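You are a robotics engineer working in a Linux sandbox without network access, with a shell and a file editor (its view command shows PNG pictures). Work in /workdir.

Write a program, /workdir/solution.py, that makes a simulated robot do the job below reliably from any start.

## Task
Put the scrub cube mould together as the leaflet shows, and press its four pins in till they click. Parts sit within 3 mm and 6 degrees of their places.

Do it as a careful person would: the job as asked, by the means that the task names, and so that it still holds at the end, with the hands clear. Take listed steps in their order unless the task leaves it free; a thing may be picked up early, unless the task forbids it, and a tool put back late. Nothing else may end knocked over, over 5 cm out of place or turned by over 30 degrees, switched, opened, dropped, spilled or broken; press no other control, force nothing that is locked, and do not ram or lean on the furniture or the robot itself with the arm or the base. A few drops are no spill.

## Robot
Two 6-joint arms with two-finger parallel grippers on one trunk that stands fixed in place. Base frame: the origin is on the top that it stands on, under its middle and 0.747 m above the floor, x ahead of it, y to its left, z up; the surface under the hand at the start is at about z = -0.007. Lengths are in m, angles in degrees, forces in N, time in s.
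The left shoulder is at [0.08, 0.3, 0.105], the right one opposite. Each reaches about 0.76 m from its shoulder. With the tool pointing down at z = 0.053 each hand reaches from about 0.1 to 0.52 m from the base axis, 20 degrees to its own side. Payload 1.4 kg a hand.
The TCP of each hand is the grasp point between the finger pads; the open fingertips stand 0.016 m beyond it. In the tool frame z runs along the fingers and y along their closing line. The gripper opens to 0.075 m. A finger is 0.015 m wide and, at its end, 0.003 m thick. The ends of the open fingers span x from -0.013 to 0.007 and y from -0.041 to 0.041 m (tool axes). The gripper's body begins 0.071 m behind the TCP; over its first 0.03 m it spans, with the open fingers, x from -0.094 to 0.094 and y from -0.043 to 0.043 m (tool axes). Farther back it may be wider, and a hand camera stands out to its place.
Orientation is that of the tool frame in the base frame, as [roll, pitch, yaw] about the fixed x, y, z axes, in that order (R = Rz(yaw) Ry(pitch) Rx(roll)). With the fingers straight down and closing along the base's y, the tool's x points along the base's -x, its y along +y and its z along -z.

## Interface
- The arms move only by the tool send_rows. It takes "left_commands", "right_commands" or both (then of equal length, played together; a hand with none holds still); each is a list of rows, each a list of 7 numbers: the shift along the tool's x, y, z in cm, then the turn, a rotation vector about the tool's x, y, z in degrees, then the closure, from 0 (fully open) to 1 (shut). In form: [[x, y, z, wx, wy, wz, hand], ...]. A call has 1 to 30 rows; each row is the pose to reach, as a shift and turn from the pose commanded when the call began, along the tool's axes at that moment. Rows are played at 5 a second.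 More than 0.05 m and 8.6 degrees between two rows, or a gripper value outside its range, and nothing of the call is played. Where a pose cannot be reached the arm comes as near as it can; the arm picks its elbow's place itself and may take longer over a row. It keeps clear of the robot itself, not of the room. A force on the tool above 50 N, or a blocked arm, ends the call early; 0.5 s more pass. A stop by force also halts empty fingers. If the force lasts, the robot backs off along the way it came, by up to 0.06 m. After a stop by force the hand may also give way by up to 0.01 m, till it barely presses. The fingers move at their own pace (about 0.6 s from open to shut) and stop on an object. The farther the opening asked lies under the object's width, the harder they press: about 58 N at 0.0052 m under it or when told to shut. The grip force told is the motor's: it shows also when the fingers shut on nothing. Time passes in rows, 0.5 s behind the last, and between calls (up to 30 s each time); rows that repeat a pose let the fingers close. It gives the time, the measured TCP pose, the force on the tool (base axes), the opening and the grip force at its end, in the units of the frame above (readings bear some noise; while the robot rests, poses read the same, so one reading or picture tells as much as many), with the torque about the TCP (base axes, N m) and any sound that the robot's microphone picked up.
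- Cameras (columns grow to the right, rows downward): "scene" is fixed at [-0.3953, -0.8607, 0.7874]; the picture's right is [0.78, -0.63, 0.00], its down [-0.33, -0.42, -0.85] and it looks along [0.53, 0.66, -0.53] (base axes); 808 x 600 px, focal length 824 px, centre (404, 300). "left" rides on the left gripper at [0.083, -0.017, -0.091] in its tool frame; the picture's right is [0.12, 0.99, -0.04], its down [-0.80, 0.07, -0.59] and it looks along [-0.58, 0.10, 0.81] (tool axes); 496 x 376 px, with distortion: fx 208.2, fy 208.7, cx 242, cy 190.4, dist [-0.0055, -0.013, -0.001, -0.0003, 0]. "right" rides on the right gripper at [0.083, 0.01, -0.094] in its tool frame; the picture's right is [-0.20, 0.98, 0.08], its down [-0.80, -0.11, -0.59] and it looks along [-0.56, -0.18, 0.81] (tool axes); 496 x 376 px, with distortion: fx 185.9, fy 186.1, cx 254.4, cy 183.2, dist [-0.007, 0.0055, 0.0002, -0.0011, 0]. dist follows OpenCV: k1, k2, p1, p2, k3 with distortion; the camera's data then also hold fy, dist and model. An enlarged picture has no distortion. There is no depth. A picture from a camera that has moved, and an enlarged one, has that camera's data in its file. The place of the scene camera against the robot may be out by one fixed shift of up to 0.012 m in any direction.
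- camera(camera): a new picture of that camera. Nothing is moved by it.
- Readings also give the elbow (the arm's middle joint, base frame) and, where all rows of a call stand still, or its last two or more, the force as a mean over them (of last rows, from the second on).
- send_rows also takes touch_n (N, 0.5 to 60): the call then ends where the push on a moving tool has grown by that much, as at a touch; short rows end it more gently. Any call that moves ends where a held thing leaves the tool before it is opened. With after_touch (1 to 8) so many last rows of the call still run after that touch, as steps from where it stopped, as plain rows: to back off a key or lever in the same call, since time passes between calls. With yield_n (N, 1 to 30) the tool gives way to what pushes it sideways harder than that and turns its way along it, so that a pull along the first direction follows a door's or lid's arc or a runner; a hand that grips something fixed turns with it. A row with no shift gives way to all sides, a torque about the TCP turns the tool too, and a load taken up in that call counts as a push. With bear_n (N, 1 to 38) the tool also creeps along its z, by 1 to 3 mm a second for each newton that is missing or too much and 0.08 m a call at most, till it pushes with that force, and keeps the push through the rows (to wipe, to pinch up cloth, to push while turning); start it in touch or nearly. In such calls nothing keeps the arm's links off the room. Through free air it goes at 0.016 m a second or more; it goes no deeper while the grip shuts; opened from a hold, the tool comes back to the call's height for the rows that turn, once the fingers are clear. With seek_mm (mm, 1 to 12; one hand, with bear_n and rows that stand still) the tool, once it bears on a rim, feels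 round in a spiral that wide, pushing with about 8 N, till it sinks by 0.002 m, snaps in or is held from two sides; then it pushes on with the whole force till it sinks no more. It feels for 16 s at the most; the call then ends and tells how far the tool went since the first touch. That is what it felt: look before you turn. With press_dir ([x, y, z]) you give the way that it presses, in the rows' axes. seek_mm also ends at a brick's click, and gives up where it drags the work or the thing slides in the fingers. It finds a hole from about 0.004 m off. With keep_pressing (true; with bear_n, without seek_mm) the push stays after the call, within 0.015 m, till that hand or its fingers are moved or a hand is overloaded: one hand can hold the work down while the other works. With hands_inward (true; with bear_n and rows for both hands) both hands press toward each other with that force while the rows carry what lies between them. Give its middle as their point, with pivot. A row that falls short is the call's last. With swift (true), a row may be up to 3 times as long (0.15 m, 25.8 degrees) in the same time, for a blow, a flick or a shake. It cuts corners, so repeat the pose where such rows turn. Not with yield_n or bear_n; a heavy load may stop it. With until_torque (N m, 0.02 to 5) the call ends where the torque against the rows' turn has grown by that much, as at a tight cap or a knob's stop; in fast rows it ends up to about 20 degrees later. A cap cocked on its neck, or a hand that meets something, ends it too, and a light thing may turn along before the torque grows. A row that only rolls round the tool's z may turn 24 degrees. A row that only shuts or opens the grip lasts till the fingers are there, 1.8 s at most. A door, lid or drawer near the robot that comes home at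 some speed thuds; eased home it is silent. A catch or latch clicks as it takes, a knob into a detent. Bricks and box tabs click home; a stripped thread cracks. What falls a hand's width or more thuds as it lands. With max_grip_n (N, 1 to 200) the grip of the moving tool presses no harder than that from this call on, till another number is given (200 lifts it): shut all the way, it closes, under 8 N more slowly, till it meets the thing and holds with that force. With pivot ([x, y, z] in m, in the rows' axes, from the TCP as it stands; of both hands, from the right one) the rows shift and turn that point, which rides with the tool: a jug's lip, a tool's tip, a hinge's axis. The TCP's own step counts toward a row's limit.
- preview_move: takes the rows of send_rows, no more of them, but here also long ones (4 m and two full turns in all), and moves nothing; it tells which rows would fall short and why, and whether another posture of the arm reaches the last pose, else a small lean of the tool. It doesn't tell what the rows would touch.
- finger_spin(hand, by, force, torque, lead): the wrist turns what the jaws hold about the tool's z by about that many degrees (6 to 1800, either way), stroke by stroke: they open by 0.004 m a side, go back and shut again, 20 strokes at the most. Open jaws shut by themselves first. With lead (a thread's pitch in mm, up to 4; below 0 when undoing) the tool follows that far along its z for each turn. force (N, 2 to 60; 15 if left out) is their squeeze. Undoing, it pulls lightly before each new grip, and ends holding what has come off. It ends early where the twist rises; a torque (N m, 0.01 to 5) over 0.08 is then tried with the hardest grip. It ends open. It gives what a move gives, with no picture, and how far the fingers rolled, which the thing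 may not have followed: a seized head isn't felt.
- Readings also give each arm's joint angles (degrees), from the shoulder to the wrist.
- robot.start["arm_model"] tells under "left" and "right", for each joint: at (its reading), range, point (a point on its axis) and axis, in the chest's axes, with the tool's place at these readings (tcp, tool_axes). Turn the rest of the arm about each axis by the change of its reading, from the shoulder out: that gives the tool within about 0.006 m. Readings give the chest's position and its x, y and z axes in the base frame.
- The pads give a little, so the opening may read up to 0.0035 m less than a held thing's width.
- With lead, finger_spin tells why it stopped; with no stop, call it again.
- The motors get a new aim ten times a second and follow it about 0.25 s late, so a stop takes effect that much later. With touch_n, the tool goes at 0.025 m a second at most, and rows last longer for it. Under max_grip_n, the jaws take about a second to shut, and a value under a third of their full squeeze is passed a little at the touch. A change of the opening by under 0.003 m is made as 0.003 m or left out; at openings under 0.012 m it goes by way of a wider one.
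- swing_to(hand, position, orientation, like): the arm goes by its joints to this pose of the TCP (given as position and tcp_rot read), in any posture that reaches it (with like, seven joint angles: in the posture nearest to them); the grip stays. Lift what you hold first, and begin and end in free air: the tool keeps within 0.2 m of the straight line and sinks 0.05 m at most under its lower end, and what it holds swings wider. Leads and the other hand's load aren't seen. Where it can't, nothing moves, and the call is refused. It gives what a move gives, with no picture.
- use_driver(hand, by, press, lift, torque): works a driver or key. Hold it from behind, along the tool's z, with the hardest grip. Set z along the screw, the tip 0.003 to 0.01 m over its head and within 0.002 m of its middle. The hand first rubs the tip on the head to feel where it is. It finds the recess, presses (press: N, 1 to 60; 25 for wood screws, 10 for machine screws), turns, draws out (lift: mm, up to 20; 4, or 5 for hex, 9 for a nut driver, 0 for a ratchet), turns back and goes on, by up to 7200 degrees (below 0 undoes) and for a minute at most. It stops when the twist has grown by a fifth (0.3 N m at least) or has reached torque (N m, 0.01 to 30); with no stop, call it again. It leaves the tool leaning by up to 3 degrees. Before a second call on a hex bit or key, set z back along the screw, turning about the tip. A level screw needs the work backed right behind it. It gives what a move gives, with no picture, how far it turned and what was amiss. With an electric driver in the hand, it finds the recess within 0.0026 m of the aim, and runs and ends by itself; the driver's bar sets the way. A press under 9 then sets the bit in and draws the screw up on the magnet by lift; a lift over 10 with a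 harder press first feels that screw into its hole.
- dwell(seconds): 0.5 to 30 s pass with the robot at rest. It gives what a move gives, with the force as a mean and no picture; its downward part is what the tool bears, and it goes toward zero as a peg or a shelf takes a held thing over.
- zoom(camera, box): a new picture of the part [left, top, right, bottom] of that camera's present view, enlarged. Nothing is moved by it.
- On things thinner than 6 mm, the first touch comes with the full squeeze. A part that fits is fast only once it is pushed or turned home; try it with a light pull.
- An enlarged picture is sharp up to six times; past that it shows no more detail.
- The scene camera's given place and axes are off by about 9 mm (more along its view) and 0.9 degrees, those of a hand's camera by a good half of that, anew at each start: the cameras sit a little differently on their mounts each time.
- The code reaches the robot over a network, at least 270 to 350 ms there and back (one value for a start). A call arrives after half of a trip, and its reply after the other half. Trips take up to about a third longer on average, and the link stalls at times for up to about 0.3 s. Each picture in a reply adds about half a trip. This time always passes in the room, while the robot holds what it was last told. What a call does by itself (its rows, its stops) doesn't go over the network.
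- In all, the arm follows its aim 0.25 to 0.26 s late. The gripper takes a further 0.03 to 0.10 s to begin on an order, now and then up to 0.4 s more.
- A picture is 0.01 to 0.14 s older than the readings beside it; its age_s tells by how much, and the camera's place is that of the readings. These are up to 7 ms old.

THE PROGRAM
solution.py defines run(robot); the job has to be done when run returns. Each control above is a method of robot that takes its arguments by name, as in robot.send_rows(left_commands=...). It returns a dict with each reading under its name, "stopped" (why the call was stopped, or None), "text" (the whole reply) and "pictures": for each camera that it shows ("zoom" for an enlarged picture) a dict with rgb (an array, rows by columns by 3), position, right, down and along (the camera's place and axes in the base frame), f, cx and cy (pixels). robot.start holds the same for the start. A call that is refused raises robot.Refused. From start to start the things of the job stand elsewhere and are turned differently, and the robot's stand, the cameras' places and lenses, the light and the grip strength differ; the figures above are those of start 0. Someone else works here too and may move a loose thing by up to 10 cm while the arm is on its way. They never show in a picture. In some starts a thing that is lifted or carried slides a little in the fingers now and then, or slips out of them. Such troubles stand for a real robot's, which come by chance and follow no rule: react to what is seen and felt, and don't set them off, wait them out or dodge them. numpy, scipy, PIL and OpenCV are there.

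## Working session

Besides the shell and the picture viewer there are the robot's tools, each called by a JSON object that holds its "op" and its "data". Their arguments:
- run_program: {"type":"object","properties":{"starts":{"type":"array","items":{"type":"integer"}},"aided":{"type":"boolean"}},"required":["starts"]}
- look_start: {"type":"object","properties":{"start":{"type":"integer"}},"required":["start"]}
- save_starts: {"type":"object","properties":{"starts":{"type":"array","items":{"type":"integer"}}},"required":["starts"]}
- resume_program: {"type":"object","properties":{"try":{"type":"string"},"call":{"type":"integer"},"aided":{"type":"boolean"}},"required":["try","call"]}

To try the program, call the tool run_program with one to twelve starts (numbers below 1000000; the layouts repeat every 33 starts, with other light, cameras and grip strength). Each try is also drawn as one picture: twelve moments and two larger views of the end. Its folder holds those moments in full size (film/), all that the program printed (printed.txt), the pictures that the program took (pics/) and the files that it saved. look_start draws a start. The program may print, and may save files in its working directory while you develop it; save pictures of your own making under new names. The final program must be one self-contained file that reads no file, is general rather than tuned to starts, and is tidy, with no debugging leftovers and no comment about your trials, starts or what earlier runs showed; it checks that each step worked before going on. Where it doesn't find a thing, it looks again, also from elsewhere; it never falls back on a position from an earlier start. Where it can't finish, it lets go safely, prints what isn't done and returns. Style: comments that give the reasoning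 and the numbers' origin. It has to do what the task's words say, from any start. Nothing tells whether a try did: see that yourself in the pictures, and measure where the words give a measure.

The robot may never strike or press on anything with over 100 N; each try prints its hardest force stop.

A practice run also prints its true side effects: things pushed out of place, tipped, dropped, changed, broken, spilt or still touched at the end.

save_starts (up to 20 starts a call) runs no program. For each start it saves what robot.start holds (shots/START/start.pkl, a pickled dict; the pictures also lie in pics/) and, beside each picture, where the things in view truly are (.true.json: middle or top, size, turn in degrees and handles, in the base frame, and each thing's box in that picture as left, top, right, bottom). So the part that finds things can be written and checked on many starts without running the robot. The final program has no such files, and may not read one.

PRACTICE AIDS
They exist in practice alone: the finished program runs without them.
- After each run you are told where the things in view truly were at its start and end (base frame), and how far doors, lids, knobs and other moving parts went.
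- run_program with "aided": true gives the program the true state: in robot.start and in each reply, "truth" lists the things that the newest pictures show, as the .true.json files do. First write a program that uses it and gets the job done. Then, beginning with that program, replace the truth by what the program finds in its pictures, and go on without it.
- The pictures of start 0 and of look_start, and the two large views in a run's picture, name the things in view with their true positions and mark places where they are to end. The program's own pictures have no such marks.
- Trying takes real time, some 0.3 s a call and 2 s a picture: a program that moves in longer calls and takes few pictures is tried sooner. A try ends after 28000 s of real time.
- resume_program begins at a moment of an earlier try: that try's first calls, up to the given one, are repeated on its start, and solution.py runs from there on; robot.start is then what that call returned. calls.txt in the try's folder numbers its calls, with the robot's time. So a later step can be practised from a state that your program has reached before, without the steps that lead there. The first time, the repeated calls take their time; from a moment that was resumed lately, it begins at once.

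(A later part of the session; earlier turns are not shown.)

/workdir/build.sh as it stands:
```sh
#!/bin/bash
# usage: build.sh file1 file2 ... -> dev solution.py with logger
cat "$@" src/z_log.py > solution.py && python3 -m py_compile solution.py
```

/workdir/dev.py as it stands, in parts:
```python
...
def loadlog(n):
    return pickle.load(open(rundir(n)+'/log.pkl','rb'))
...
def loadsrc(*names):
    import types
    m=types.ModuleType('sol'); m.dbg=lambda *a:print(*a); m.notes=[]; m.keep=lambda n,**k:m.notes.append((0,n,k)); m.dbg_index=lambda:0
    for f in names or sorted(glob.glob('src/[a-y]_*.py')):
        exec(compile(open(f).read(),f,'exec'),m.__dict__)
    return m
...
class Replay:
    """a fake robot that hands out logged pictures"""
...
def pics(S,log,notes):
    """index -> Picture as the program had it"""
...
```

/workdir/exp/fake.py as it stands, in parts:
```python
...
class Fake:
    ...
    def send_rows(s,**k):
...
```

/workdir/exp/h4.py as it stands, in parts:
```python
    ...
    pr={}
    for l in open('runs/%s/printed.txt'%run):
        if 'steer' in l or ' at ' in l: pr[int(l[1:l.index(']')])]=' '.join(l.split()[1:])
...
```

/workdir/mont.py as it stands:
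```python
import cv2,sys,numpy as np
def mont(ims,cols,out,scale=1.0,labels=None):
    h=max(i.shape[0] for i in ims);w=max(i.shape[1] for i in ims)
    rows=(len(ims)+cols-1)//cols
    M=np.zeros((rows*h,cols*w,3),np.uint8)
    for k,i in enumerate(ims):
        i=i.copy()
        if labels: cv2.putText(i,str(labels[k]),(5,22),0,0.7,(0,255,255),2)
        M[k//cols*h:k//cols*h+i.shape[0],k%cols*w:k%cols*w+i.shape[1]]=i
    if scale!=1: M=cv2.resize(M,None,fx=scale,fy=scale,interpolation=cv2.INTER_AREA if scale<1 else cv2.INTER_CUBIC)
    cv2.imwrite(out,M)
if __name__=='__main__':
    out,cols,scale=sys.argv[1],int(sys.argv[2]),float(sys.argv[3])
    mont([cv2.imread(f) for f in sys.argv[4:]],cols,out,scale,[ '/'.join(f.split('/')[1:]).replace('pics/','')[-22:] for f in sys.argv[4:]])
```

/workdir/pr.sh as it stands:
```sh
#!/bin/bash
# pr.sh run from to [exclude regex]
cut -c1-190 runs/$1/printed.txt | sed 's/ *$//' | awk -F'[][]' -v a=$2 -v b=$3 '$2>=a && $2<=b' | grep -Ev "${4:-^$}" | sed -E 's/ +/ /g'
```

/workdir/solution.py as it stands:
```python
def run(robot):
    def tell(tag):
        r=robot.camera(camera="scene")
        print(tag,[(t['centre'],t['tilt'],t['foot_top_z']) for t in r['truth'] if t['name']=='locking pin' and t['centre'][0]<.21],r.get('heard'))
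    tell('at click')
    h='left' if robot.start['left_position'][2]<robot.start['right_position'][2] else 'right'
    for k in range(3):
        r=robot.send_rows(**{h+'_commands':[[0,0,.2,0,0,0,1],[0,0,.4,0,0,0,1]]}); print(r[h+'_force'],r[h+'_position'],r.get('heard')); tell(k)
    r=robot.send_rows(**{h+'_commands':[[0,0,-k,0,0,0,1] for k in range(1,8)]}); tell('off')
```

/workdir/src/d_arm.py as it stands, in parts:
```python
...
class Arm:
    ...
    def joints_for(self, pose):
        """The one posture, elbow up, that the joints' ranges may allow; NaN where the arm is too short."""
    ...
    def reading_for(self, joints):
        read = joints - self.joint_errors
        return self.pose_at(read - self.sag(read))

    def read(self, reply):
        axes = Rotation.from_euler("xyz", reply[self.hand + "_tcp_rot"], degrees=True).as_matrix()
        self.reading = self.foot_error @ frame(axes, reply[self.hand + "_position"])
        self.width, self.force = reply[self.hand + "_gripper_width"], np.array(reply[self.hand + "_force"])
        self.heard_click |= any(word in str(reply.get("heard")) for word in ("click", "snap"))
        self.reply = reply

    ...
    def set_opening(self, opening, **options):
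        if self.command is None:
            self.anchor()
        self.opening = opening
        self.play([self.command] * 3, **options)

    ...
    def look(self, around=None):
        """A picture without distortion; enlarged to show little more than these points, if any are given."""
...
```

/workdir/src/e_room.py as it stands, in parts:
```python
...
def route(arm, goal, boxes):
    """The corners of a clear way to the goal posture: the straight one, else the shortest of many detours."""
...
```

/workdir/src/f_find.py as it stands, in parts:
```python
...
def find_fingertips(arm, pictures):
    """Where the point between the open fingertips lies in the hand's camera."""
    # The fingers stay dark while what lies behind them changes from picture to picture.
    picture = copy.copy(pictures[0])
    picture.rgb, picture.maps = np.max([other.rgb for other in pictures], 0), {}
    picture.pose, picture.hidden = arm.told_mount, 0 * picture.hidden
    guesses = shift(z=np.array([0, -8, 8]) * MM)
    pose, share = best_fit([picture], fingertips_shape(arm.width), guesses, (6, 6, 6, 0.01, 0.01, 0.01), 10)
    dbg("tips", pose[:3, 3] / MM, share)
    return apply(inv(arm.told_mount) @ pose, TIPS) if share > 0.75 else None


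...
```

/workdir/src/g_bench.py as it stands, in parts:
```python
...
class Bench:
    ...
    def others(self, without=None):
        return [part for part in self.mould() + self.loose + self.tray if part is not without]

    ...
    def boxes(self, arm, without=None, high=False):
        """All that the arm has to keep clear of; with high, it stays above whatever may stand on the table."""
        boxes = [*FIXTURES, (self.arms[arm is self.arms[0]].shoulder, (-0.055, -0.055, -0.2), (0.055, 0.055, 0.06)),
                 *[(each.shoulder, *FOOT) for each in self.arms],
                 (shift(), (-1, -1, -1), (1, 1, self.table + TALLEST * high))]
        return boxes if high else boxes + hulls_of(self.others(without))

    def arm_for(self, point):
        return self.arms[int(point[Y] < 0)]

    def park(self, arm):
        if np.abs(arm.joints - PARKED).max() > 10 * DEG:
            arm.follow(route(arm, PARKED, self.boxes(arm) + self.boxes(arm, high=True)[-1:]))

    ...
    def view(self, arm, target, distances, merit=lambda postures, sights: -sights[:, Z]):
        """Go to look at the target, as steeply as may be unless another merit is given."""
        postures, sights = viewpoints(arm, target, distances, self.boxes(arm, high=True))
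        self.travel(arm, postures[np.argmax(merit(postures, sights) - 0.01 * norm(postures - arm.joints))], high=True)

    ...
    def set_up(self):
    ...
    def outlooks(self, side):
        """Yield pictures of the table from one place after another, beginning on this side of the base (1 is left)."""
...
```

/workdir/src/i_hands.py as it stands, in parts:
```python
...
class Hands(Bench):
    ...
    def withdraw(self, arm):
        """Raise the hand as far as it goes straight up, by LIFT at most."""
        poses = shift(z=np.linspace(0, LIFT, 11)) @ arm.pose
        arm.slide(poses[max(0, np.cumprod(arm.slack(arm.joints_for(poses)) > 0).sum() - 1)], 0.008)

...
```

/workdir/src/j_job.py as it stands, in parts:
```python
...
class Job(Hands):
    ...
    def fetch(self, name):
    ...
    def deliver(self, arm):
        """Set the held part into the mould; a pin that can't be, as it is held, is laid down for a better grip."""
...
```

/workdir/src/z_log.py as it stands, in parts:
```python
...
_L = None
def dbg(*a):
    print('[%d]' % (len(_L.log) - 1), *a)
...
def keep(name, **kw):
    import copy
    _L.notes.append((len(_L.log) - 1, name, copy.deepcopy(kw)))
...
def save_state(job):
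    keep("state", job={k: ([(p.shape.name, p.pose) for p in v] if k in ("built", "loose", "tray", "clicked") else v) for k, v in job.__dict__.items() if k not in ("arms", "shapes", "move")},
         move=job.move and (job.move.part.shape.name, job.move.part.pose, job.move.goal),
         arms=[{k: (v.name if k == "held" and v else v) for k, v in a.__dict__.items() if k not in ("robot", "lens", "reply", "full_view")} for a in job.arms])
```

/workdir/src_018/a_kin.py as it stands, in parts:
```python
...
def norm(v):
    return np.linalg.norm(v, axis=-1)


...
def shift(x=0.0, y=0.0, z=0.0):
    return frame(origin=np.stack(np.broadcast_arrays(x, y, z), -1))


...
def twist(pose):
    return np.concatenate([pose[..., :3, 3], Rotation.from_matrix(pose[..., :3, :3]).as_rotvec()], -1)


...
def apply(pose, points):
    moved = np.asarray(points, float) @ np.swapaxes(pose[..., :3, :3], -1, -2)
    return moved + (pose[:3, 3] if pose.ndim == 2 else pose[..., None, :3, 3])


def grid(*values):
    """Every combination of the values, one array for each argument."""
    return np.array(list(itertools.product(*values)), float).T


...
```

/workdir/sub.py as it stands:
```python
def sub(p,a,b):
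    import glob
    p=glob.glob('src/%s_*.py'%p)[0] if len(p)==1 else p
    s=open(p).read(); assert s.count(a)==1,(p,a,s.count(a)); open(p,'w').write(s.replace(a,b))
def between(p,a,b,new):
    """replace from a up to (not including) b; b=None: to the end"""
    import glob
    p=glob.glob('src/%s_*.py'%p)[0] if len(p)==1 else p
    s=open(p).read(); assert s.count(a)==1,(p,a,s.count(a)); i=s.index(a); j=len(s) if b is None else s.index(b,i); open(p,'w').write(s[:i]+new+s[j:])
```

```bash
cd /workdir && cat dev.py; ./pr.sh 021_start13 0 80; grep -h "tips" runs/0{18,19,20,21}_*/printed.txt | sed 's/ *$//' | sed -E 's/ +/ /g' | awk '{print}' | sort -k6 | head -80; cat exp/h2.py
```

```text
import sys,json,pickle,glob,cv2,numpy as np
sys.path.insert(0,'src')
from mont import mont
np.set_printoptions(precision=4,suppress=True,linewidth=200)
def loadpic(path):
    d=json.load(open(path+'.json')); d={k:(np.array(v) if isinstance(v,list) else v) for k,v in d.items()}
    d['rgb']=cv2.imread(path+'.png')[:,:,::-1].copy(); return d
def rundir(n):
    return glob.glob('runs/%03d_*'%int(n))[0] if str(n).isdigit() else n
def loadlog(n):
    return pickle.load(open(rundir(n)+'/log.pkl','rb'))
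def dec(p):
    p=dict(p); p['rgb']=cv2.imdecode(np.frombuffer(p['rgb'],np.uint8),1)[:,:,::-1].copy(); return p
def getpic(log,i):
    return dec(list(log[i][2]['pictures'].values())[0])
def loadsrc(*names):
    import types
    m=types.ModuleType('sol'); m.dbg=lambda *a:print(*a); m.notes=[]; m.keep=lambda n,**k:m.notes.append((0,n,k)); m.dbg_index=lambda:0
    for f in names or sorted(glob.glob('src/[a-y]_*.py')):
        exec(compile(open(f).read(),f,'exec'),m.__dict__)
    return m
def drawol(im,o,k=1):
    for uv,f in zip(o.uv,getattr(o,'found',np.ones(len(o.uv),bool))):
        cv2.circle(im,tuple(np.int32(((uv+0.5)*k-0.5)*16)),10,(0,255,0) if f else (0,0,255),-1,cv2.LINE_AA,4)
def bgr(p,k=1):
    return cv2.resize(np.clip(p.rgb,0,255).astype(np.uint8)[:,:,::-1],None,fx=k,fy=k,interpolation=cv2.INTER_CUBIC)
class Replay:
    """a fake robot that hands out logged pictures"""
    def __init__(s,log):
        s.log=log; s.start=dict(log[0][2]); s.start['pictures']={k:dec(v) for k,v in s.start['pictures'].items()}
    def zoom(s,**k): return {'pictures':{'zoom':getpic(s.log,s.i)}}
    def look(s,arm,i):
        j=i
        while 'left_position' not in s.log[j][2]: j-=1
        arm.read(s.log[j][2]); s.i=i; p=arm.look(); p.index=i; return p
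def truth(log,name,upto=None):
    for l in log[:upto][::-1] if upto else log:
        t=[t for t in l[2].get('truth',[]) if t['name']==name]
        if t: return t
def drawfit(im,note,k=1,index=None):
    for i,uv,found in note['uv']:
        if index is None or i==index:
            for p,f in zip(uv,found): cv2.circle(im,tuple(np.int32(((p+0.5)*k-0.5)*16)),10,(0,255,0) if f else (0,0,255),-1,cv2.LINE_AA,4)
def pics(S,log,notes):
    """index -> Picture as the program had it"""
    out={}
    for i,n,k in notes:
        if n=='pic':
            p=S.Picture(getpic(log,i),k['gains']); p.pose=k['pose']; p.index=i; p.note=k
            if 'hidden' in k: p.hidden=np.unpackbits(k['hidden'])[:p.hidden.size].reshape(p.hidden.shape)
            else:
              for piece in S.gripper_pieces(k['width']): p.hide(S.apply(S.inv(k['mount']),piece),0.0015)
            out[i]=p
    return out
def alltruth(log):
    T={}
    for l in log:
        for t in l[2].get('truth',[]): T[t['name'],tuple(t['centre'])]=t
    return list(T.values())
def scatter(x,y,c=None,size=(520,420),equal=False,name=''):
    im=np.full((size[1],size[0],3),255,np.uint8); x,y=np.array(x,float),np.array(y,float)
    sx,sy=(size[0]-60)/np.ptp(x),(size[1]-50)/np.ptp(y)
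    if equal: sx=sy=min(sx,sy)
    X=lambda v:int(45+(v-x.min())*sx); Y=lambda v:int(size[1]-30-(v-y.min())*sy)
    for v,f,h in((x,X,0),(y,Y,1)):
        st=10**np.floor(np.log10(np.ptp(v)/4)); st*=[m for m in(1,2,5,10) if np.ptp(v)/st/m<10][0]
        for t in np.arange(np.ceil(v.min()/st)*st,v.max(),st):
            cv2.line(im,*(((40,f(t)),(size[0],f(t))) if h else ((f(t),0),(f(t),size[1]-22))),(220,220,220)); cv2.putText(im,'%g'%round(t,6),(2,f(t)+4) if h else (f(t)-12,size[1]-8),0,.4,(0,0,0))
    cs=cv2.applyColorMap(np.uint8((np.array(c)-np.min(c))/np.ptp(c)*255),cv2.COLORMAP_JET)[:,0] if c is not None else np.zeros((len(x),3))
    for a,b,k in zip(x,y,cs): cv2.circle(im,(X(a),Y(b)),3,k.tolist(),-1)
    cv2.putText(im,name+(' c %.3g..%.3g'%(np.min(c),np.max(c)) if c is not None else ''),(50,14),0,.45,(0,0,0)); return im
[20] tips [-1.49 4.8 -2.87] 0.9895218096813989
[20] calib right [258.99 -2.46 7.53] -84.1 scale 0.9470 worst 4.8 [-0. 0.25 1.15 3.91 0.31 -4.29]
[43] tips [-8.35 3.09 11.02] 0.6455045354978729
[46] tips [-8.34 3.09 11.01] 0.6470968574946044
[49] tips [-8.34 3.09 11.01] 0.6470968574946044
[51] tips [-8.54 3.17 11.27] 0.673480738958828
[53] tips [-8.54 3.17 11.24] 0.6754654623166224
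[55] tips [-8.46 3.12 11.02] 0.6739299889709032
[58] tips [-8.46 3.12 11.02] 0.6739299889709032
[60] tips [-8.54 3.16 11.23] 0.6727412952081036
[62] tips [-8.54 3.16 11.23] 0.6727412952081036
[65] tips [-8.54 3.18 11.24] 0.6718313634056985
[67] tips [-8.54 3.18 11.24] 0.6718313634056985
[69] tips [-8.54 3.18 11.24] 0.6718313634056985
[71] tips [-8.54 3.18 11.24] 0.6718313634056985
[73] tips [-9.23 3.62 12.29] 0.580365555548269
[41] tips [ 1.35 -3.5 -1.85] 0.6310770417253193
[44] tips [ 1.37 -3.51 -1.97] 0.6199565727770893
[43] tips [ 8.87 -8.44 -11.42] 0.9838873775110164
[47] tips [ 8.87 -8.49 -11.56] 0.9870951786931502
[24] tips [ 3.31 4.34 -12.56] 0.9988129130693484
[22] tips [ 3.37 4.31 -12.9 ] 0.9990692129239359
[22] tips [ 0.59 -6.96 -2.03] 0.998886959946398
[25] tips [ 0.62 -6.95 -2.07] 0.9988124336631111
[24] tips [ 0.6 -6.93 -2.13] 0.9992199027002042
[21] tips [ 0.6 1.89 -2.57] 0.9962503445701426
[49] tips [ 1.29 -6.97 -2.7 ] 0.9834553995096602
[22] tips [ 0.61 1.89 -2.71] 0.996732041721989
[49] tips [ 1.3 -6.94 -2.77] 0.9839420432996623
[43] tips [ 1.5 -0.18 -2.78] 0.9968725976043472
[44] tips [ 1.48 -0.19 -2.85] 0.9941716977158527
[44] tips [ 1.49 -0.2 -2.97] 0.9950071630950139
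[49] tips [ 1.22 -6.98 -3.04] 0.9649156643612257
[20] tips [ 2.09 -0.87 -4.34] 0.9979310149015643
[23] tips [ 2.11 -0.83 -4.55] 0.9957503735197721
[23] tips [ 2.12 -0.83 -4.57] 0.9940164913060785
[21] tips [ 5.36 0.24 -5.03] 0.9981791764755463
[20] tips [ 5.07 -0.05 -5.05] 0.9038322060516513
[22] tips [ 5.38 0.24 -5.08] 0.9982128356536755
[22] tips [ 5.36 0.24 -5.15] 0.9983489588466254
[21] tips [ 5.04 -0.03 -5.24] 0.9129285970665256
[25] tips [ 7.73 1.92 -8.75] 0.9990563900183983
[25] tips [ 7.78 1.93 -8.87] 0.9996001287118839
[25] tips [ 7.77 1.92 -8.91] 0.999413832127549
[45] tips [ 2.29 -0.04 -9.62] 0.9994829018738997
[47] tips [ 2.27 -0.04 -9.69] 0.9992943067675572
[46] tips [ 2.27 -0.04 -9.71] 0.999310926876018
[73] tips [-9.23 3.62 12.29] 0.580365555548269
[43] tips [-8.35 3.09 11.02] 0.6455045354978729
[46] tips [-8.34 3.09 11.01] 0.6470968574946044
[49] tips [-8.34 3.09 11.01] 0.6470968574946044
[65] tips [-8.54 3.18 11.24] 0.6718313634056985
[67] tips [-8.54 3.18 11.24] 0.6718313634056985
[69] tips [-8.54 3.18 11.24] 0.6718313634056985
[71] tips [-8.54 3.18 11.24] 0.6718313634056985
[60] tips [-8.54 3.16 11.23] 0.6727412952081036
[62] tips [-8.54 3.16 11.23] 0.6727412952081036
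[51] tips [-8.54 3.17 11.27] 0.673480738958828
[55] tips [-8.46 3.12 11.02] 0.6739299889709032
[58] tips [-8.46 3.12 11.02] 0.6739299889709032
[53] tips [-8.54 3.17 11.24] 0.6754654623166224
[20] tips [-1.49 4.8 -2.87] 0.9895218096813989
[24] tips [-3.47 3.55 -4.58] 0.9917823660530333
[24] tips [-1.54 4.8 -2.88] 0.9926119739494698
[22] tips [-3.5 3.54 -4.49] 0.992783005876831
[22] tips [-1.52 4.8 -2.91] 0.9930182219714734
[22] tips [-3.5 3.54 -4.57] 0.9933864325581931
[24] tips [-4.13 0.37 2.77] 0.9947366609774304
[23] tips [-11. 4.61 3.51] 0.9952753594857757
[48] tips [-7.12 2.52 -4.85] 0.9956810489421802
[48] tips [-7.09 2.53 -4.78] 0.996485308217808
[26] tips [-4.13 0.38 2.71] 0.9966019832565159
[49] tips [-7.09 2.52 -4.79] 0.9972582730088798
[21] tips [-4.17 0.38 2.79] 0.9974628626381399
[43] tips [-0.55 1.79 -1.34] 0.9975405021648487
[43] tips [-0.53 1.79 -1.44] 0.9976633531421127
[22] tips [-11.09 4.57 3.94] 0.9979562122228836
[25] tips [-8.37 1.94 -0.28] 0.9980989673272922
[42] tips [-2.84 2.01 2.94] 0.998116608976425
[51] tips [0.27 7.46 3.45] 0.9981753558926318
[22] tips [-11.04 4.57 3.75] 0.9982596288921154
[49] tips [0.26 7.49 3.66] 0.9983853141421416
[42] tips [0.25 7.49 3.58] 0.9987196248720389
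[45] tips [-2.87 1.99 3.14] 0.9988751449921146
[48] tips [-5.97 1.04 3.67] 0.9989743082055997
[46] tips [-5.96 1.02 3.31] 0.9991010355911165
[47] tips [-5.98 1.03 3.33] 0.999145113844215
[47] tips [-5.4 0.06 -3.56] 0.9994853330343386
[49] tips [-5.41 0.07 -3.47] 0.9994867162379185
[45] tips [ 0.42 -1.53 1.43] 0.9725385804570645
[50] tips [ 0.45 -1.51 1.52] 0.9667406404328999
[47] tips [ 0.92 -2.25 5.89] 0.9912478351695102
[47] tips [ 0.93 -2.19 5.91] 0.9935741171624933
[48] tips [ 0.89 -2.22 6.03] 0.9933553476028928
[22] tips [-8.41 1.96 -0.3 ] 0.9986907881653161
"""which sphere is nearest to which box at a call"""
import sys; sys.path.insert(0,'.')
from dev import *
S=loadsrc(); MM=S.MM; np.set_printoptions(precision=1,suppress=True)
def jobat(log,notes,call):
    st=[n for j,m,n in notes if m=='state' and j<=call][-1]
    job=S.Job(Replay(log)); job.__dict__.update(st['job']); sc=job.unit/MM
    job.shapes={'pin':S.pin_shape(sc),**{n:S.plate_shape(n,sc) for n in S.PLATES}}; sh=dict(job.shapes,base=S.base_shape(sc),tray=S.tray_shape(sc))
    for k in('built','loose','tray'): setattr(job,k,[S.Part(sh[n],p) for n,p in getattr(job,k)])
    j=call
    while 'left_position' not in log[j][2]: j-=1
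    for a,d in zip(job.arms,st['arms']):
        a.__dict__.update(d); a.held=a.held and sh[a.held]; a.read(log[j][2])
    return job
if __name__=='__main__':
  for arg in sys.argv[1:]:
    run,call,h=arg.split(':'); log,notes=loadlog('runs/'+run); job=jobat(log,notes,int(call)); a=job.arms[h=='r']
    c,r=S.arm_spheres(a,a.joints[None],a.width); c=c[0]; out=[]
    for bi,(pose,lo,hi) in enumerate(job.boxes(a)):
        loc=S.apply(S.inv(pose),c); be=np.maximum(lo-loc,loc-hi); d=S.norm(np.maximum(be,0))+np.minimum(be.max(1),0)-r; d[:5]=1; k=d.argmin()
        out.append((d[k],lo,hi,S.apply(S.inv(a.pose),c[k])))
    print(arg,'force',a.force,'table',job.table/MM,'joints',a.joints/S.DEG)
    for d,lo,hi,p in sorted(out,key=lambda o:o[0])[:4]: print('  %.1f'%(d/MM),np.array(lo)/MM,np.array(hi)/MM,'tool',p/MM)
```

```bash
cd /workdir && python3 - <<'E'
from sub import *
sub('f','guesses = shift(z=np.array([0, -8, 8]) * MM)','guesses = shift(*grid(*[(-0.01, 0, 0.01)] * 3))')
E
cat > exp/t1.py <<'E'
import sys,time; sys.path.insert(0,'.')
from dev import *
S=loadsrc(); np.set_printoptions(precision=1,suppress=True)
for run in sys.argv[1:]:
    log,notes=loadlog('runs/'+run); P=pics(S,log,[n for n in notes if n[0]<80]); job=S.Job(Replay(log))
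    for a in job.arms:
        ps=[p for i,p in P.items() if p.note['hand']==a.hand][:7]
        t=time.time(); print(run,a.hand,end=' '); S.find_fingertips(a,ps); 
    print(time.time()-t)
E
cat par.sh; python3 exp/t1.py 021_start13 021_start1 021_start10 019_start13 019_start20 019_start4 021_start6 021_start27
```

```text
#!/bin/bash
# par.sh script args... : two at a time
s=$1; shift; export OMP_NUM_THREADS=1; printf '%s\n' "$@" | xargs -P2 -n1 python3 $s 2>&1
021_start13 left tips [  9.   -8.4 -11.6] 0.9895452919452692
021_start13 right tips [-1.5  4.8 -2.9] 0.9897632758713777
0.26770997047424316
021_start1 left tips [ 1.3 -7.  -2.7] 0.9845650877939707
021_start1 right tips [ 7.7  1.9 -8.7] 0.9992418445883006
0.24407625198364258
021_start10 left tips [-6.   1.   3.7] 0.9991735898728683
021_start10 right tips [-11.    4.6   3.4] 0.9955049427760017
0.24212646484375
019_start13 left tips [  8.9  -8.4 -11.5] 0.9853209325716136
019_start13 right tips [-1.5  4.8 -2.9] 0.9941662941471316
0.25327324867248535
019_start20 left tips [-7.1  2.5 -4.9] 0.9977570674314815
019_start20 right tips [ 0.6 -6.9 -2.1] 0.9989479622388422
0.255847692489624
019_start4 left tips [ 2.2 -0.  -9.6] 0.9993498752426683
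019_start4 right tips [ 2.1 -0.8 -4.6] 0.9954345078575689
0.236375093460083
021_start6 left tips [ 1.5 -0.2 -2.8] 0.9970415923529498
021_start6 right tips [-3.5  3.5 -4.5] 0.9923403547355132
0.24826383590698242
021_start27 left tips [ 0.9 -2.2  6.1] 0.9951885026528379
021_start27 right tips [ 5.4  0.2 -5.1] 0.9981830775087936
0.26246190071105957
```

```bash
cd /workdir && ./pr.sh 021_start1 440 500 "mould|held"; cat tr.py; python3 tr.py 021_start1 pin 455 495 | head -40
```

```text
[441] laid [ 0.14 -0.09 -0.42] [0.8 0.7 3.5]
[444] MOVE pin left -6.8 [343.96 442.76 1.53] lean 58 w 17 [0. 0.] [-78.24 82.93 33.4 ]
[447] refit [-5.94 -2.79 -1.52 -0.09 -0.16 -0.21] 0.95
[449] refit [ 0.49 0.22 -0.33 -0.18 -0.01 -0.71] 0.95
[449] steer [ 1.05 -1.77 3.44]
[450] steer [-0.17 0.47 0.37]
[451] straddle over 22 away 0.0 [-1.31 1.35 3.93] [-0.4 -0.3 4.1]
[451] steer [-1.31 1.35 3.93]
[452] steer [-0.36 0.43 3.68]
[454] gripped 16.0 [-2.24 -0.28 3.13 -0.02 0.2 -0.14]
[456] DELIVER -2.1
[463] steer [ 1.01 -0.34 2.46]
[466] steer [-1.02 1.34 -2.39]
[469] steer [-0.11 -0.21 -0.66]
[472] at [ 0.84 -0.62 3.89] [-0.9 1. 5.6]
[480] steer [0.12 0.06 2.84]
[482] steer [ 0.54 -0.48 2.8 ]
[484] steer [ 0.88 -0.93 2.58]
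[486] push 4 [ 3.57 -5.66 2.69] [ 4.6 -4.3 6.6] None
[487] push 8 [-4.98 5.32 -0.96] [ 1. -0.8 5.7] None
[491] rises pin [5.27] 0.33
[491] SETBACK the pin isn't to be seen in its place
[495] plate cross divider [276.11 50. 7.1 ] 173.6 score 1.00 share 0.62
[495] plate cross divider [272.65 11.83 7.79] 173.6 score 1.00 share 0.98
[495] plate cross divider [266.91 -25.99 7.35] 173.6 score 0.82 share 0.61
"""tr.py run [name] [from to]: changes of the true poses, by call"""
import sys
from dev import *
log,notes=loadlog('runs/'+sys.argv[1]); name=sys.argv[2] if len(sys.argv)>2 else ''
a,b=(int(sys.argv[3]),int(sys.argv[4])) if len(sys.argv)>4 else (0,9999)
seen=set()
for i,l in enumerate(log):
    for t in l[2].get('truth',[]):
        k=(t['name'],tuple(t['centre']),t.get('tilt'))
        if name in t['name'] and k not in seen:
            seen.add(k)
            if a<=i<=b: print(i,t['name'],t['centre'],'yaw',t.get('yaw'),'tilt',t.get('tilt'),t.get('foot_top_z'))
455 locking pin [0.342, 0.43, 0.048] yaw 24.0 tilt 90 [0.037, 0.058]
457 locking pin [0.396, 0.184, 0.089] yaw -177.0 tilt 27 [0.062, 0.115]
458 locking pin [0.356, 0.086, 0.084] yaw 159.0 tilt 1 [0.06, 0.108]
461 locking pin [0.352, 0.085, 0.053] yaw 160.0 tilt 1 [0.029, 0.077]
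464 locking pin [0.351, 0.086, 0.048] yaw 160.0 tilt 1 [0.024, 0.072]
467 locking pin [0.352, 0.084, 0.05] yaw 160.0 tilt 0 [0.026, 0.074]
470 locking pin [0.358, 0.08, 0.042] yaw 160.0 tilt 2 [0.018, 0.066]
470 locking pin [0.341, -0.074, 0.029] yaw -9.0 tilt 0 [0.005, 0.053]
479 locking pin [0.358, 0.08, 0.042] yaw 160.0 tilt 1 [0.018, 0.066]
481 locking pin [0.358, 0.08, 0.042] yaw 160.0 tilt 0 [0.018, 0.066]
486 locking pin [0.36, 0.077, 0.041] yaw 160.0 tilt 8 [0.016, 0.066]
487 locking pin [0.356, 0.082, 0.037] yaw 160.0 tilt 10 [0.011, 0.062]
488 locking pin [0.356, 0.083, 0.036] yaw 160.0 tilt 11 [0.011, 0.062]
491 locking pin [0.178, -0.056, 0.029] yaw -38.0 tilt 0 [0.006, 0.053]
```

```bash
cd /workdir && cat > exp/t2.py <<'E'
import sys,re; sys.path.insert(0,'.')
from dev import *
np.set_printoptions(precision=1,suppress=True)
for run in sys.argv[1:]:
    log,notes=loadlog('runs/'+run); L=[re.sub(r' +',' ',l.strip()) for l in open('runs/%s/printed.txt'%run) if l.startswith('[')]
    num=lambda l:int(l[1:l.index(']')])
    sts=[(j,n) for j,m,n in notes if m=='state']
    for k,l in enumerate(L):
        if 'push 4 ' in l:
            at=[x for x in L[:k] if '] at ' in x][-1]; i=num(l)
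            st=[n for j,n in sts if j<=i][-1]['job']; seat=(st['base']@st['built'][-1][1])[:3,3]
            def tp(i0,step=-1):
                for j in range(i0,0 if step<0 else len(log),step):
                    for t in log[j][2].get('truth',[]):
                        if 'pin' in t['name'] and np.linalg.norm(np.array(t['centre'])[:2]-seat[:2])<0.025: return t
            ps=[]
            for x in L[k:]:
                if 'push' not in x: break
                ps.append(x)
            a=tp(i-2); b=tp(len(log)-1)
            print(run[4:],i,at[at.index('at'):at.rindex('[')],'before: rise %.0f tilt %s'%((a['centre'][2]-b['centre'][2])*1000,a['tilt']),' | '.join('%s t%s z%.0f'%(np.round([float(v) for v in x.split('[')[2].split(']')[0].split()]).astype(int).tolist(),tp(num(x))['tilt'],(tp(num(x))['centre'][2]-b['centre'][2])*1000) for x in ps).replace(', ',','))
E
python3 exp/t2.py 021_start{1,2,3,5,10,14,18,27}
```

```text
start1 353 at [ 0.15 -0.26 3.38]  before: rise -22 tilt 1 [-1,1,2] t1 z-22 | [0,-1,2] t1 z-22 | [0,-1,-4] t1 z-28 | [0,0,-5] t1 z-29 | [-1,0,-5] t1 z-30 | [0,0,-9] t0 z-34
start1 416 at [ 1.69 -0.32 4.24]  before: rise 13 tilt 3 [-1,-2,-1] t4 z9 | [0,-1,-3] t4 z7 | [-1,-1,-3] t3 z6 | [0,-1,-4] t3 z5 | [0,-1,-5] t2 z4 | [1,-1,-9] t2 z0
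start1 486 at [ 0.84 -0.62 3.89]  before: rise -37 tilt 1 [4,-6,3] t8 z-38 | [-5,5,-1] t10 z-42
start1 558 at [-0.17 -0.52 2.05]  before: rise 12 tilt 13 [1,1,3] t11 z12 | [1,0,4] t11 z12 | [2,2,-1] t7 z6 | [3,3,-2] t5 z5 | [5,4,-6] t2 z0
start2 347 at [-1.59 -0.22 -1.3 ]  before: rise 7 tilt 1 [0,0,-3] t1 z7 | [0,-1,-3] t0 z6 | [0,0,-3] t0 z5 | [1,-2,-8] t0 z0
start2 418 at [-0.09 -1.57 -1.53]  before: rise 7 tilt 1 [0,1,-3] t1 z7 | [0,0,-3] t0 z6 | [0,0,-4] t1 z5 | [1,-1,-9] t1 z0
start2 480 at [-1.94 -0.2 -3.14]  before: rise 6 tilt 1 [1,-1,-4] t1 z6 | [1,0,-4] t1 z5 | [1,0,-9] t1 z0
start2 545 at [-1.6 -0.31 -2.12]  before: rise 7 tilt 0 [1,0,-4] t0 z6 | [0,0,-5] t1 z5 | [1,0,-10] t0 z0
start3 391 at [ 0.03 -0.65 4.88]  before: rise 13 tilt 4 [4,1,4] t6 z13 | [3,-2,5] t7 z12 | [-1,0,0] t5 z7 | [3,4,0] t4 z6 | [6,4,0] t7 z5
start3 417 at [ 0.03 -0.65 4.88]  before: rise 6 tilt 1 [1,1,-4] t1 z6 | [2,1,-3] t1 z6 | [2,1,-2] t1 z5 | [2,1,-1] t2 z5 | [3,2,-1] t3 z5 | [1,1,-5] t1 z0
start3 514 at [ 1.68 -0.12 -1.34]  before: rise 7 tilt 0 [0,1,-3] t0 z7 | [2,2,-3] t2 z7 | [1,3,-3] t2 z6 | [2,3,-3] t2 z6 | [2,5,-3] t3 z5 | [2,3,-7] t1 z1
start3 589 at [ 0.74 0.6 -1.89]  before: rise 7 tilt 1 [1,-1,-3] t0 z7 | [0,-1,-3] t0 z7 | [0,-1,-3] t0 z6 | [0,-1,-3] t0 z5 | [0,0,-4] t1 z5 | [0,-1,-9] t0 z0
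start3 673 at [0.43 0.07 3.72]  before: rise 7 tilt 6 [0,0,-2] t5 z7 | [0,2,-1] t4 z7 | [-2,2,-2] t3 z7 | [-2,2,-3] t3 z6 | [-2,1,-3] t3 z5 | [-2,3,-8] t5 z0
start5 349 at [-0.55 -0.39 -3.24]  before: rise 7 tilt 1 [-1,0,-4] t1 z6 | [0,0,-6] t0 z5 | [0,0,-10] t0 z0
start5 401 at [ 1.66 -0.35 -1.76]  before: rise 7 tilt 1 [-1,0,-4] t2 z7 | [-1,0,-4] t2 z6 | [-1,0,-6] t2 z4 | [-1,-1,-10] t1 z0
start5 467 at [-1.64 -0.75 -2.04]  before: rise 8 tilt 1 [1,0,-3] t1 z8 | [1,0,-4] t1 z7 | [0,0,-4] t1 z6 | [0,0,-7] t2 z3 | [0,-1,-9] t0 z0
start5 534 at [ 0.22 -0.26 -2.35]  before: rise 6 tilt 1 [1,-1,-3] t1 z5 | [0,-1,-5] t1 z4 | [0,-1,-8] t1 z0
start10 372 at [-0.09 0.22 2.06]  before: rise 11 tilt 1 [1,-1,0] t1 z10 | [1,1,-3] t1 z7 | [1,0,-5] t2 z5 | [0,0,-7] t2 z3 | [1,-1,-10] t1 z0
start10 416 at [-0.56 0.37 0.01]  before: rise 9 tilt 1 [3,-1,-2] t0 z9 | [1,-1,-4] t1 z7 | [1,0,-5] t2 z6 | [1,0,-5] t2 z5 | [1,0,-10] t2 z0
start10 458 at [ 0.68 0.66 -0.84]  before: rise 8 tilt 0 [-1,1,-3] t0 z8 | [-1,1,-4] t0 z7 | [-1,0,-5] t0 z6 | [0,0,-5] t1 z5 | [-1,1,-6] t1 z4 | [-2,1,-11] t0 z0
start10 530 at [ 2.34 0.29 -0.74]  before: rise 8 tilt 0 [0,0,-3] t0 z8 | [0,0,-5] t0 z7 | [0,0,-5] t0 z6 | [0,0,-6] t0 z5 | [0,0,-7] t0 z5 | [0,0,-11] t0 z0
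start14 353 at [ 0.27 -0.09 -1.2 ]  before: rise 8 tilt 1 [-2,0,-4] t0 z6 | [1,0,-5] t0 z5 | [0,-1,-10] t0 z0
start14 400 at [-0.76 0.17 5.3 ]  before: rise 8 tilt 10 [1,0,-3] t9 z7 | [1,0,-2] t9 z7 | [1,0,-2] t9 z7 | [0,-1,-3] t11 z7 | [-1,1,-3] t9 z7 | [-2,1,-4] t10 z5
start14 471 at [ 2.07 0.47 -0.88]  before: rise 8 tilt 1 [0,0,-3] t1 z7 | [1,0,-5] t1 z5 | [0,0,-10] t0 z0
start14 567 at [ 0.66 0.64 -2.17]  before: rise 7 tilt 0 [1,0,-3] t0 z6 | [0,-1,-4] t0 z6 | [1,0,-5] t1 z5 | [0,-1,-9] t1 z0
start18 392 at [-0.49 0.66 -0.29]  before: rise 8 tilt 1 [0,-1,-3] t1 z7 | [0,0,-4] t1 z6 | [0,0,-9] t0 z0
start18 456 at [-0.01 -0.98 -2.03]  before: rise 7 tilt 1 [0,0,-4] t0 z7 | [0,0,-5] t0 z5 | [1,-1,-10] t0 z0
start18 515 at [ 1.6 -0.3 -2.13]  before: rise 7 tilt 0 [2,0,-4] t0 z7 | [1,0,-4] t0 z6 | [1,0,-9] t0 z0
start18 607 at [ 4.38 0.11 -0.17]  before: rise 8 tilt 1 [0,-2,-4] t0 z7 | [1,-2,-6] t1 z6 | [0,-2,-10] t1 z0
start27 405 at [0.67 0.23 3.75]  before: rise 13 tilt 5 [1,1,4] t6 z13 | [-2,-2,0] t2 z8 | [-3,-1,-2] t1 z7 | [-1,-1,-3] t2 z6 | [-2,-1,-3] t0 z5 | [-4,0,-8] t0 z0
start27 450 at [-0.72 0.48 -1.56]  before: rise 8 tilt 1 [0,0,-3] t1 z8 | [1,-1,-2] t1 z7 | [1,-1,-3] t1 z7 | [1,-1,-2] t1 z6 | [2,0,-2] t1 z5 | [0,0,-4] t1 z5 | [0,1,-10] t0 z0
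start27 523 at [ 0.86 -0.31 -1.71]  before: rise 8 tilt 2 [0,-1,-3] t1 z8 | [1,-2,-4] t0 z7 | [-1,-1,-4] t0 z6 | [-1,-1,-5] t1 z6 | [0,-1,-5] t1 z5 | [-1,-1,-10] t1 z0
start27 596 at [-1.75 -0.26 -1.21]  before: rise 8 tilt 2 [2,-1,-3] t1 z8 | [2,-1,-3] t0 z7 | [1,-2,-3] t1 z6 | [2,-1,-4] t1 z6 | [1,-1,-4] t2 z5 | [2,-1,-9] t1 z0
```

```bash
cd /workdir && grep -H -E "STOP|slid " runs/0{1[5-9],2[01]}_*/printed.txt | sed -E 's/ +/ /g; s#runs/##; s#/printed.txt##' | cut -c1-210; python3 tr.py 021_start6 "end wall" 255 275; ls runs/021_start6 runs/021_start6/film | head -40
```

```text
018_start20:[427] STOP None ["left hand out of reach, approached as far as the arm can: row 3 (row 3: the arm would meet the robot's body; short by 0.003 m and 0.0 degrees)", "left joints allow a turn about the
018_start20:[507] STOP None ["left hand out of reach, approached as far as the arm can: row 2 (row 2: the arm would meet the robot's body; short by 0.008 m and 1.0 degrees)", "left joints allow a turn about the
018_start20:[524] STOP None ["left hand out of reach, approached as far as the arm can: row 4 (row 4: the arm would meet the robot's body; short by 0.009 m and 0.0 degrees)", "left joints allow a turn about the
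018_start20:[541] STOP None ["left hand out of reach, approached as far as the arm can: row 3 (row 3: the arm would meet the robot's body; short by 0.007 m and 1.0 degrees)", "left joints allow a turn about the
021_start1:[219] slid [-1.9 0.14 -0.8 0. 0.88 0.16] 0.78
021_start1:[227] slid [ 0.05 0.02 0.44 0.04 -1.37 0.11] 0.86
021_start1:[694] slid [-1.83 0.2 -2.96 0.01 6.17 1. ] 0.87
021_start1:[725] STOP None ["left hand out of reach, approached as far as the arm can: row 2 (row 2: the arm would meet the robot's body; short by 0.005 m and 0.0 degrees)", "left joints allow a turn about the 
021_start1:[743] STOP None ["left hand out of reach, approached as far as the arm can: row 2 (row 2: the arm would meet the robot's body; short by 0.012 m and 1.0 degrees)", "left joints allow a turn about the 
021_start1:[761] STOP None ["left hand out of reach, approached as far as the arm can: row 2 (row 2: the arm would meet the robot's body; short by 0.005 m and 0.0 degrees)", "left joints allow a turn about the 
021_start10:[297] slid [-0.1 -0.15 -2.8 0.02 -1.69 -0.01] 0.83
021_start10:[484] slid [-1.67 0.06 -2.3 -0.02 8.26 -0.26] 0.87
021_start14:[406] STOP stopped in row 2 (left hand): the force on the tool passed its limit at 50 N (the readings are from after the stop); the commanded pose is now the measured one ["left joints allow a turn 
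021_start18:[119] slid [-0.64 -0.05 -1.13 0.03 -0.93 -0.3 ] 0.71
021_start18:[121] slid [-2.86 0.27 1.82 0.07 -3.56 0.13] 0.70
021_start18:[325] slid [ 0.03 0.05 -3.27 -0.19 -1.03 0.11] 0.81
021_start2:[471] slid [ 2.39 0.2 -1.16 -0.02 -0.53 -0. ] 0.78
021_start27:[81] STOP stopped in row 7 (left hand): the held thing left the tool; the commanded pose is now the measured one ["left joints allow a turn about the tool's z of: [210.0, -30.0]", 'stopped in row 7 
021_start27:[188] slid [-3.65 0.36 0.62 0.1 -1.18 0.38] 0.55
021_start27:[544] slid [-2.25 -0.22 0.56 0. 19.21 -0.13] 0.86
021_start5:[172] slid [-0.72 0.32 -0.4 -0.01 -0.27 0.35] 0.54
021_start6:[216] STOP stopped in row 1 (right hand): the held thing left the tool; the commanded pose is now the measured one ["left joints allow a turn about the tool's z of: [130.0, -130.0]", 'stopped in row 
021_start6:[267] STOP stopped in row 10 (right hand): the held thing left the tool; the commanded pose is now the measured one ["right joints allow a turn about the tool's z of: [150.0, -90.0]", 'stopped in row
264 end wall [0.387, -0.272, 0.016] yaw 96.0 tilt 1 [-0.002, 0.033]
265 end wall [0.387, -0.272, 0.06] yaw 95.0 tilt 1 [0.043, 0.077]
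267 end wall [0.361, -0.206, 0.013] yaw 76.0 tilt 93 [-0.005, 0.031]
268 end wall [0.361, -0.206, 0.013] yaw 76.0 tilt 89 [-0.006, 0.033]
runs/021_start6:
calls.txt
film
film.png
log.pkl
pics
printed.txt
solution.py

runs/021_start6/film:
00_0s.png
01_53s.png
02_110s.png
03_165s.png
04_263s.png
05_409s.png
06_640s.png
07_836s.png
08_1034s.png
09_1216s.png
10_1498s.png
11_1826s.png
```

```bash
cd /workdir && python3 - <<'E'
import pickle,numpy as np
s=pickle.load(open('shots/0/start.pkl','rb'))
print(s['arm_model']['left']['range'], s['arm_model']['right']['range'])
E
./pr.sh 021_start6 262 300 | head -30; cat show.py
```

```text
[[-148.0, 173.0], [-88.0, 118.0], [0.0, 0.0], [2.0, 175.0], [-88.0, 88.0], [2.0, 178.0], [-118.0, 118.0]] [[-148.0, 173.0], [-88.0, 118.0], [0.0, 0.0], [2.0, 175.0], [-88.0, 88.0], [2.0, 178.0], [-118.0, 118.0]]
[262] refit [ 0.27 -0.14 -2.45 -0.05 -0.02 -0.21] 0.88
[262] steer [-0.81 0.24 1.44]
[263] straddle over 24 away 0.0 [-0.57 0.13 -3.24] [1.5 0.6 2.4]
[263] steer [-0.57 0.13 -3.24]
[264] gripped 8.7 [-0.3 0.51 -3.59 -0.07 0.11 0.25]
[266] held [-0.9 -0.02 0.03 0.22 0.01 0.18] 0.79
[266] DELIVER -2.3
[267] STOP stopped in row 10 (right hand): the held thing left the tool; the commanded pose is now the measured one ["right joints allow a turn about the tool's z of: [150.0, -90.0]", 'stopp
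[267] SETBACK the right arm was stopped: stopped in row 10 (right hand): the held thing left the tool; the commanded pose is now the measured one
[273] plate end wall [256.14 65.54 10.13] 6.2 score 0.97 share 0.75
[273] find mould [ 3.84 1.19 3.18 -0.13 0.16 0.77] [0.87 0.87 0.16 0.32 0.87]
[275] plate cross divider [ 220.17 -288.54 -1.1 ] 95.8 score 1.00 share 0.56
[275] plate cross divider [ 300.65 -280.52 -1.72] 96.0 score 1.00 share 0.66
[275] plate cross divider [ 260.34 -285.09 -1.93] 95.8 score 1.00 share 1.00
[277] plate cross divider [ 216.05 -287.94 -2.14] 95.9 score 0.88 share 0.90
[277] plate cross divider [ 296.36 -280. -2.92] 95.9 score 0.88 share 0.87
[277] plate cross divider [ 255.95 -283.82 -2.48] 95.9 score 0.87 share 0.88
[279] plate end wall [243.97 81.66 -0.97] 6.1 score 0.86 share 0.74
[279] plate cross divider [ 221.02 -285.83 -1.9 ] 96.5 score 0.65 share 0.69
[282] plate cross divider [ 251.14 -282.11 -2.45] 96.3 score 0.80 share 0.86
[282] plate cross divider [ 291.52 -279. -3.86] 96.2 score 0.74 share 0.78
[282] plate cross divider [ 211.71 -286.21 -2.2 ] 96.1 score 0.65 share 0.90
[284] plate cross divider [ 296.23 -277.4 -1.47] 96.4 score 0.63 share 0.88
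[286] plate end wall [253.36 72.89 -0.82] 5.9 score 0.72 share 0.89
[286] plate cross divider [ 263.91 -303.04 -1.3 ] 96.4 score 0.95 share 0.58
[286] plate cross divider [ 221.2 -287.46 -1.68] 96.3 score 0.84 share 0.57
[286] plate cross divider [ 301.04 -278.39 -1.28] 96.0 score 0.84 share 0.76
[289] plate end wall [233.68 93.59 -0.95] 29.6 score 0.54 share 0.21
[289] plate cross divider [ 222.17 -281.53 -1.52] 96.3 score 0.52 share 0.81
[293] plate cross divider [ 252.98 -284.68 -1.29] 96.3 score 0.97 share 0.56
"""show.py run i j k ... : logged pictures with the last fits drawn"""
import sys
from dev import *
S=loadsrc(); a=sys.argv[1:]; k=1.0; cols=3; raw=False
while a[0].startswith('-'):
    o=a.pop(0)
    if o=='-k': k=float(a.pop(0))
    if o=='-c': cols=int(a.pop(0))
    if o=='-r': raw=True
log,notes=loadlog('runs/'+a[0]); ims=[]
for i in map(int,a[1:]):
    while not log[i][2].get("pictures"): i-=1
    im=cv2.resize(getpic(log,i)['rgb'][:,:,::-1].copy(),None,fx=k,fy=k,interpolation=cv2.INTER_CUBIC)
    fs=[n for j,m,n in notes if m=='fit' and any(u[0]==i for u in n['uv'])]
    for n in ([] if raw else fs[-2:] if len(fs)<=3 else fs[-1:]): drawfit(im,n,k,i)
    cv2.putText(im,str(i),(5,18),0,.6,(0,255,255),2); ims.append(im)
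mont(ims,min(cols,len(ims)),'v/show.png',1)
```

```bash
cd /workdir && python3 show.py -r -k 1 -c 2 021_start6 275 282 && python3 -c "
import cv2;print(cv2.imread('v/show.png').shape)"
```

```text
(375, 992, 3)
```

View /workdir/v/show.png

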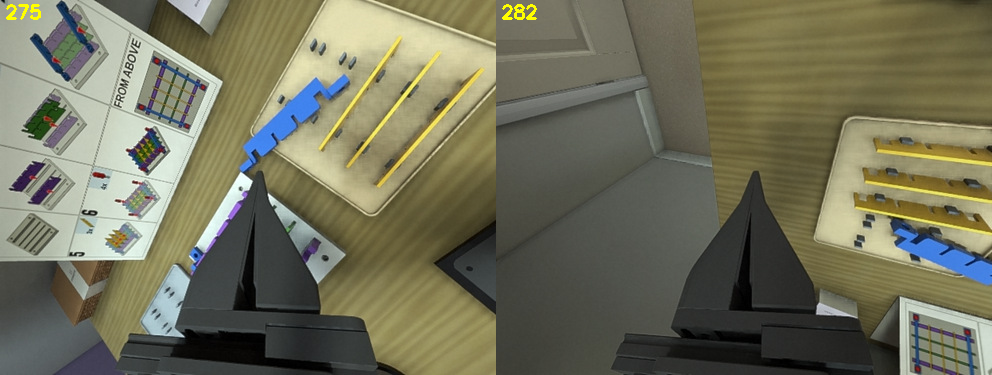

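```bash
cd /workdir && cat > exp/e30.py <<'E'


def run(robot):
    job = Job(robot)
    job.set_up()
    rng = np.random.default_rng(int(abs(robot.start["left_position"][0] + robot.start["right_position"][2] * 7) * 1e5))
    k = rng.choice([0, 1, 2, 3, 4, 5, 6])
    names = ["side wall"] * 2 + ["long divider"] * 2 + ["end wall"] * 2 + ["cross divider"] * 3
    for n, name in enumerate(names[:k + 4]):
        try:
            save_state(job)
            job.fetch(name)
            arm = [a for a in job.arms if a.held is not None][0]
            if n < k:
                job.deliver(arm)
                job.unchecked = False
                continue
            way = route(arm, arm.joints_for(shift(z=LIFT) @ job.move.goal @ inv(arm.hold)), job.boxes(arm))
            way = np.concatenate([arm.steps(a, b) for a, b in zip([arm.joints] + way, way)])
            job.park(job.arms[arm is job.arms[0]])
            cmds = np.array([arm.reading_for(j) for j in (*way[:17], *[way[:17][-1]] * 3)])
            steps = twist(inv(arm.command) @ cmds)
            at = rng.integers(0, len(cmds) - 3)
            rows = np.c_[steps[:, :3] * 100, steps[:, 3:] / DEG, np.where(np.arange(len(cmds)) >= at, 0.8, 1)]
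            arm.read(robot.send_rows(**{arm.hand + "_commands": rows.tolist()}))
            shape, arm.held, arm.command = arm.held, None, None
            arm.set_opening(0.015)
            save_state(job)
            dbg("DROP", name, at, len(cmds))
            seen = {}
            for picture, _ in zip(job.outlooks(0.5 if arm.hand == "left" else -0.5), range(1)):
                pass
            for l in _L.log[-4:]:
                for t in l[2].get("truth", []):
                    if t["name"] == name: seen[tuple(t["centre"])] = t
            known = [apply(p.pose, (0, 0, shape.height / 2)) for p in job.others() if p.shape is shape] + getattr(job, "dropped", [])
            t = max(seen.values(), key=lambda t: min([norm(np.array(t["centre"]) - q) for q in known] + [1]))
            c = np.array(t["centre"]); job.dropped = getattr(job, "dropped", []) + [c]
            arm = job.arm_for(c)
            across = np.array([-math.sin(t["yaw"] * DEG), math.cos(t["yaw"] * DEG), 0])
            ids = []
            for side in (-1, 1):
                job.view(arm, c, (0.24, 0.28), lambda postures, sights: np.minimum(side * sights @ across, 0.4) - sights[:, Z])
                ids.append(arm.look().index)
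            dbg("FALLEN", t["name"], t["centre"], t["yaw"], t["tilt"], ids)
            keep("fallen", t=t, ids=ids)
        except (Setback, robot.Refused, ValueError) as e:
            dbg("SETBACK", e)
            if any(a.held is not None for a in job.arms): break
            with contextlib.suppress(Setback):
                for a in job.arms: a.set_opening(a.opening); job.withdraw(a)
E
./build.sh src/[a-y]_*.py exp/e30.py
```

```text
(no output)
```

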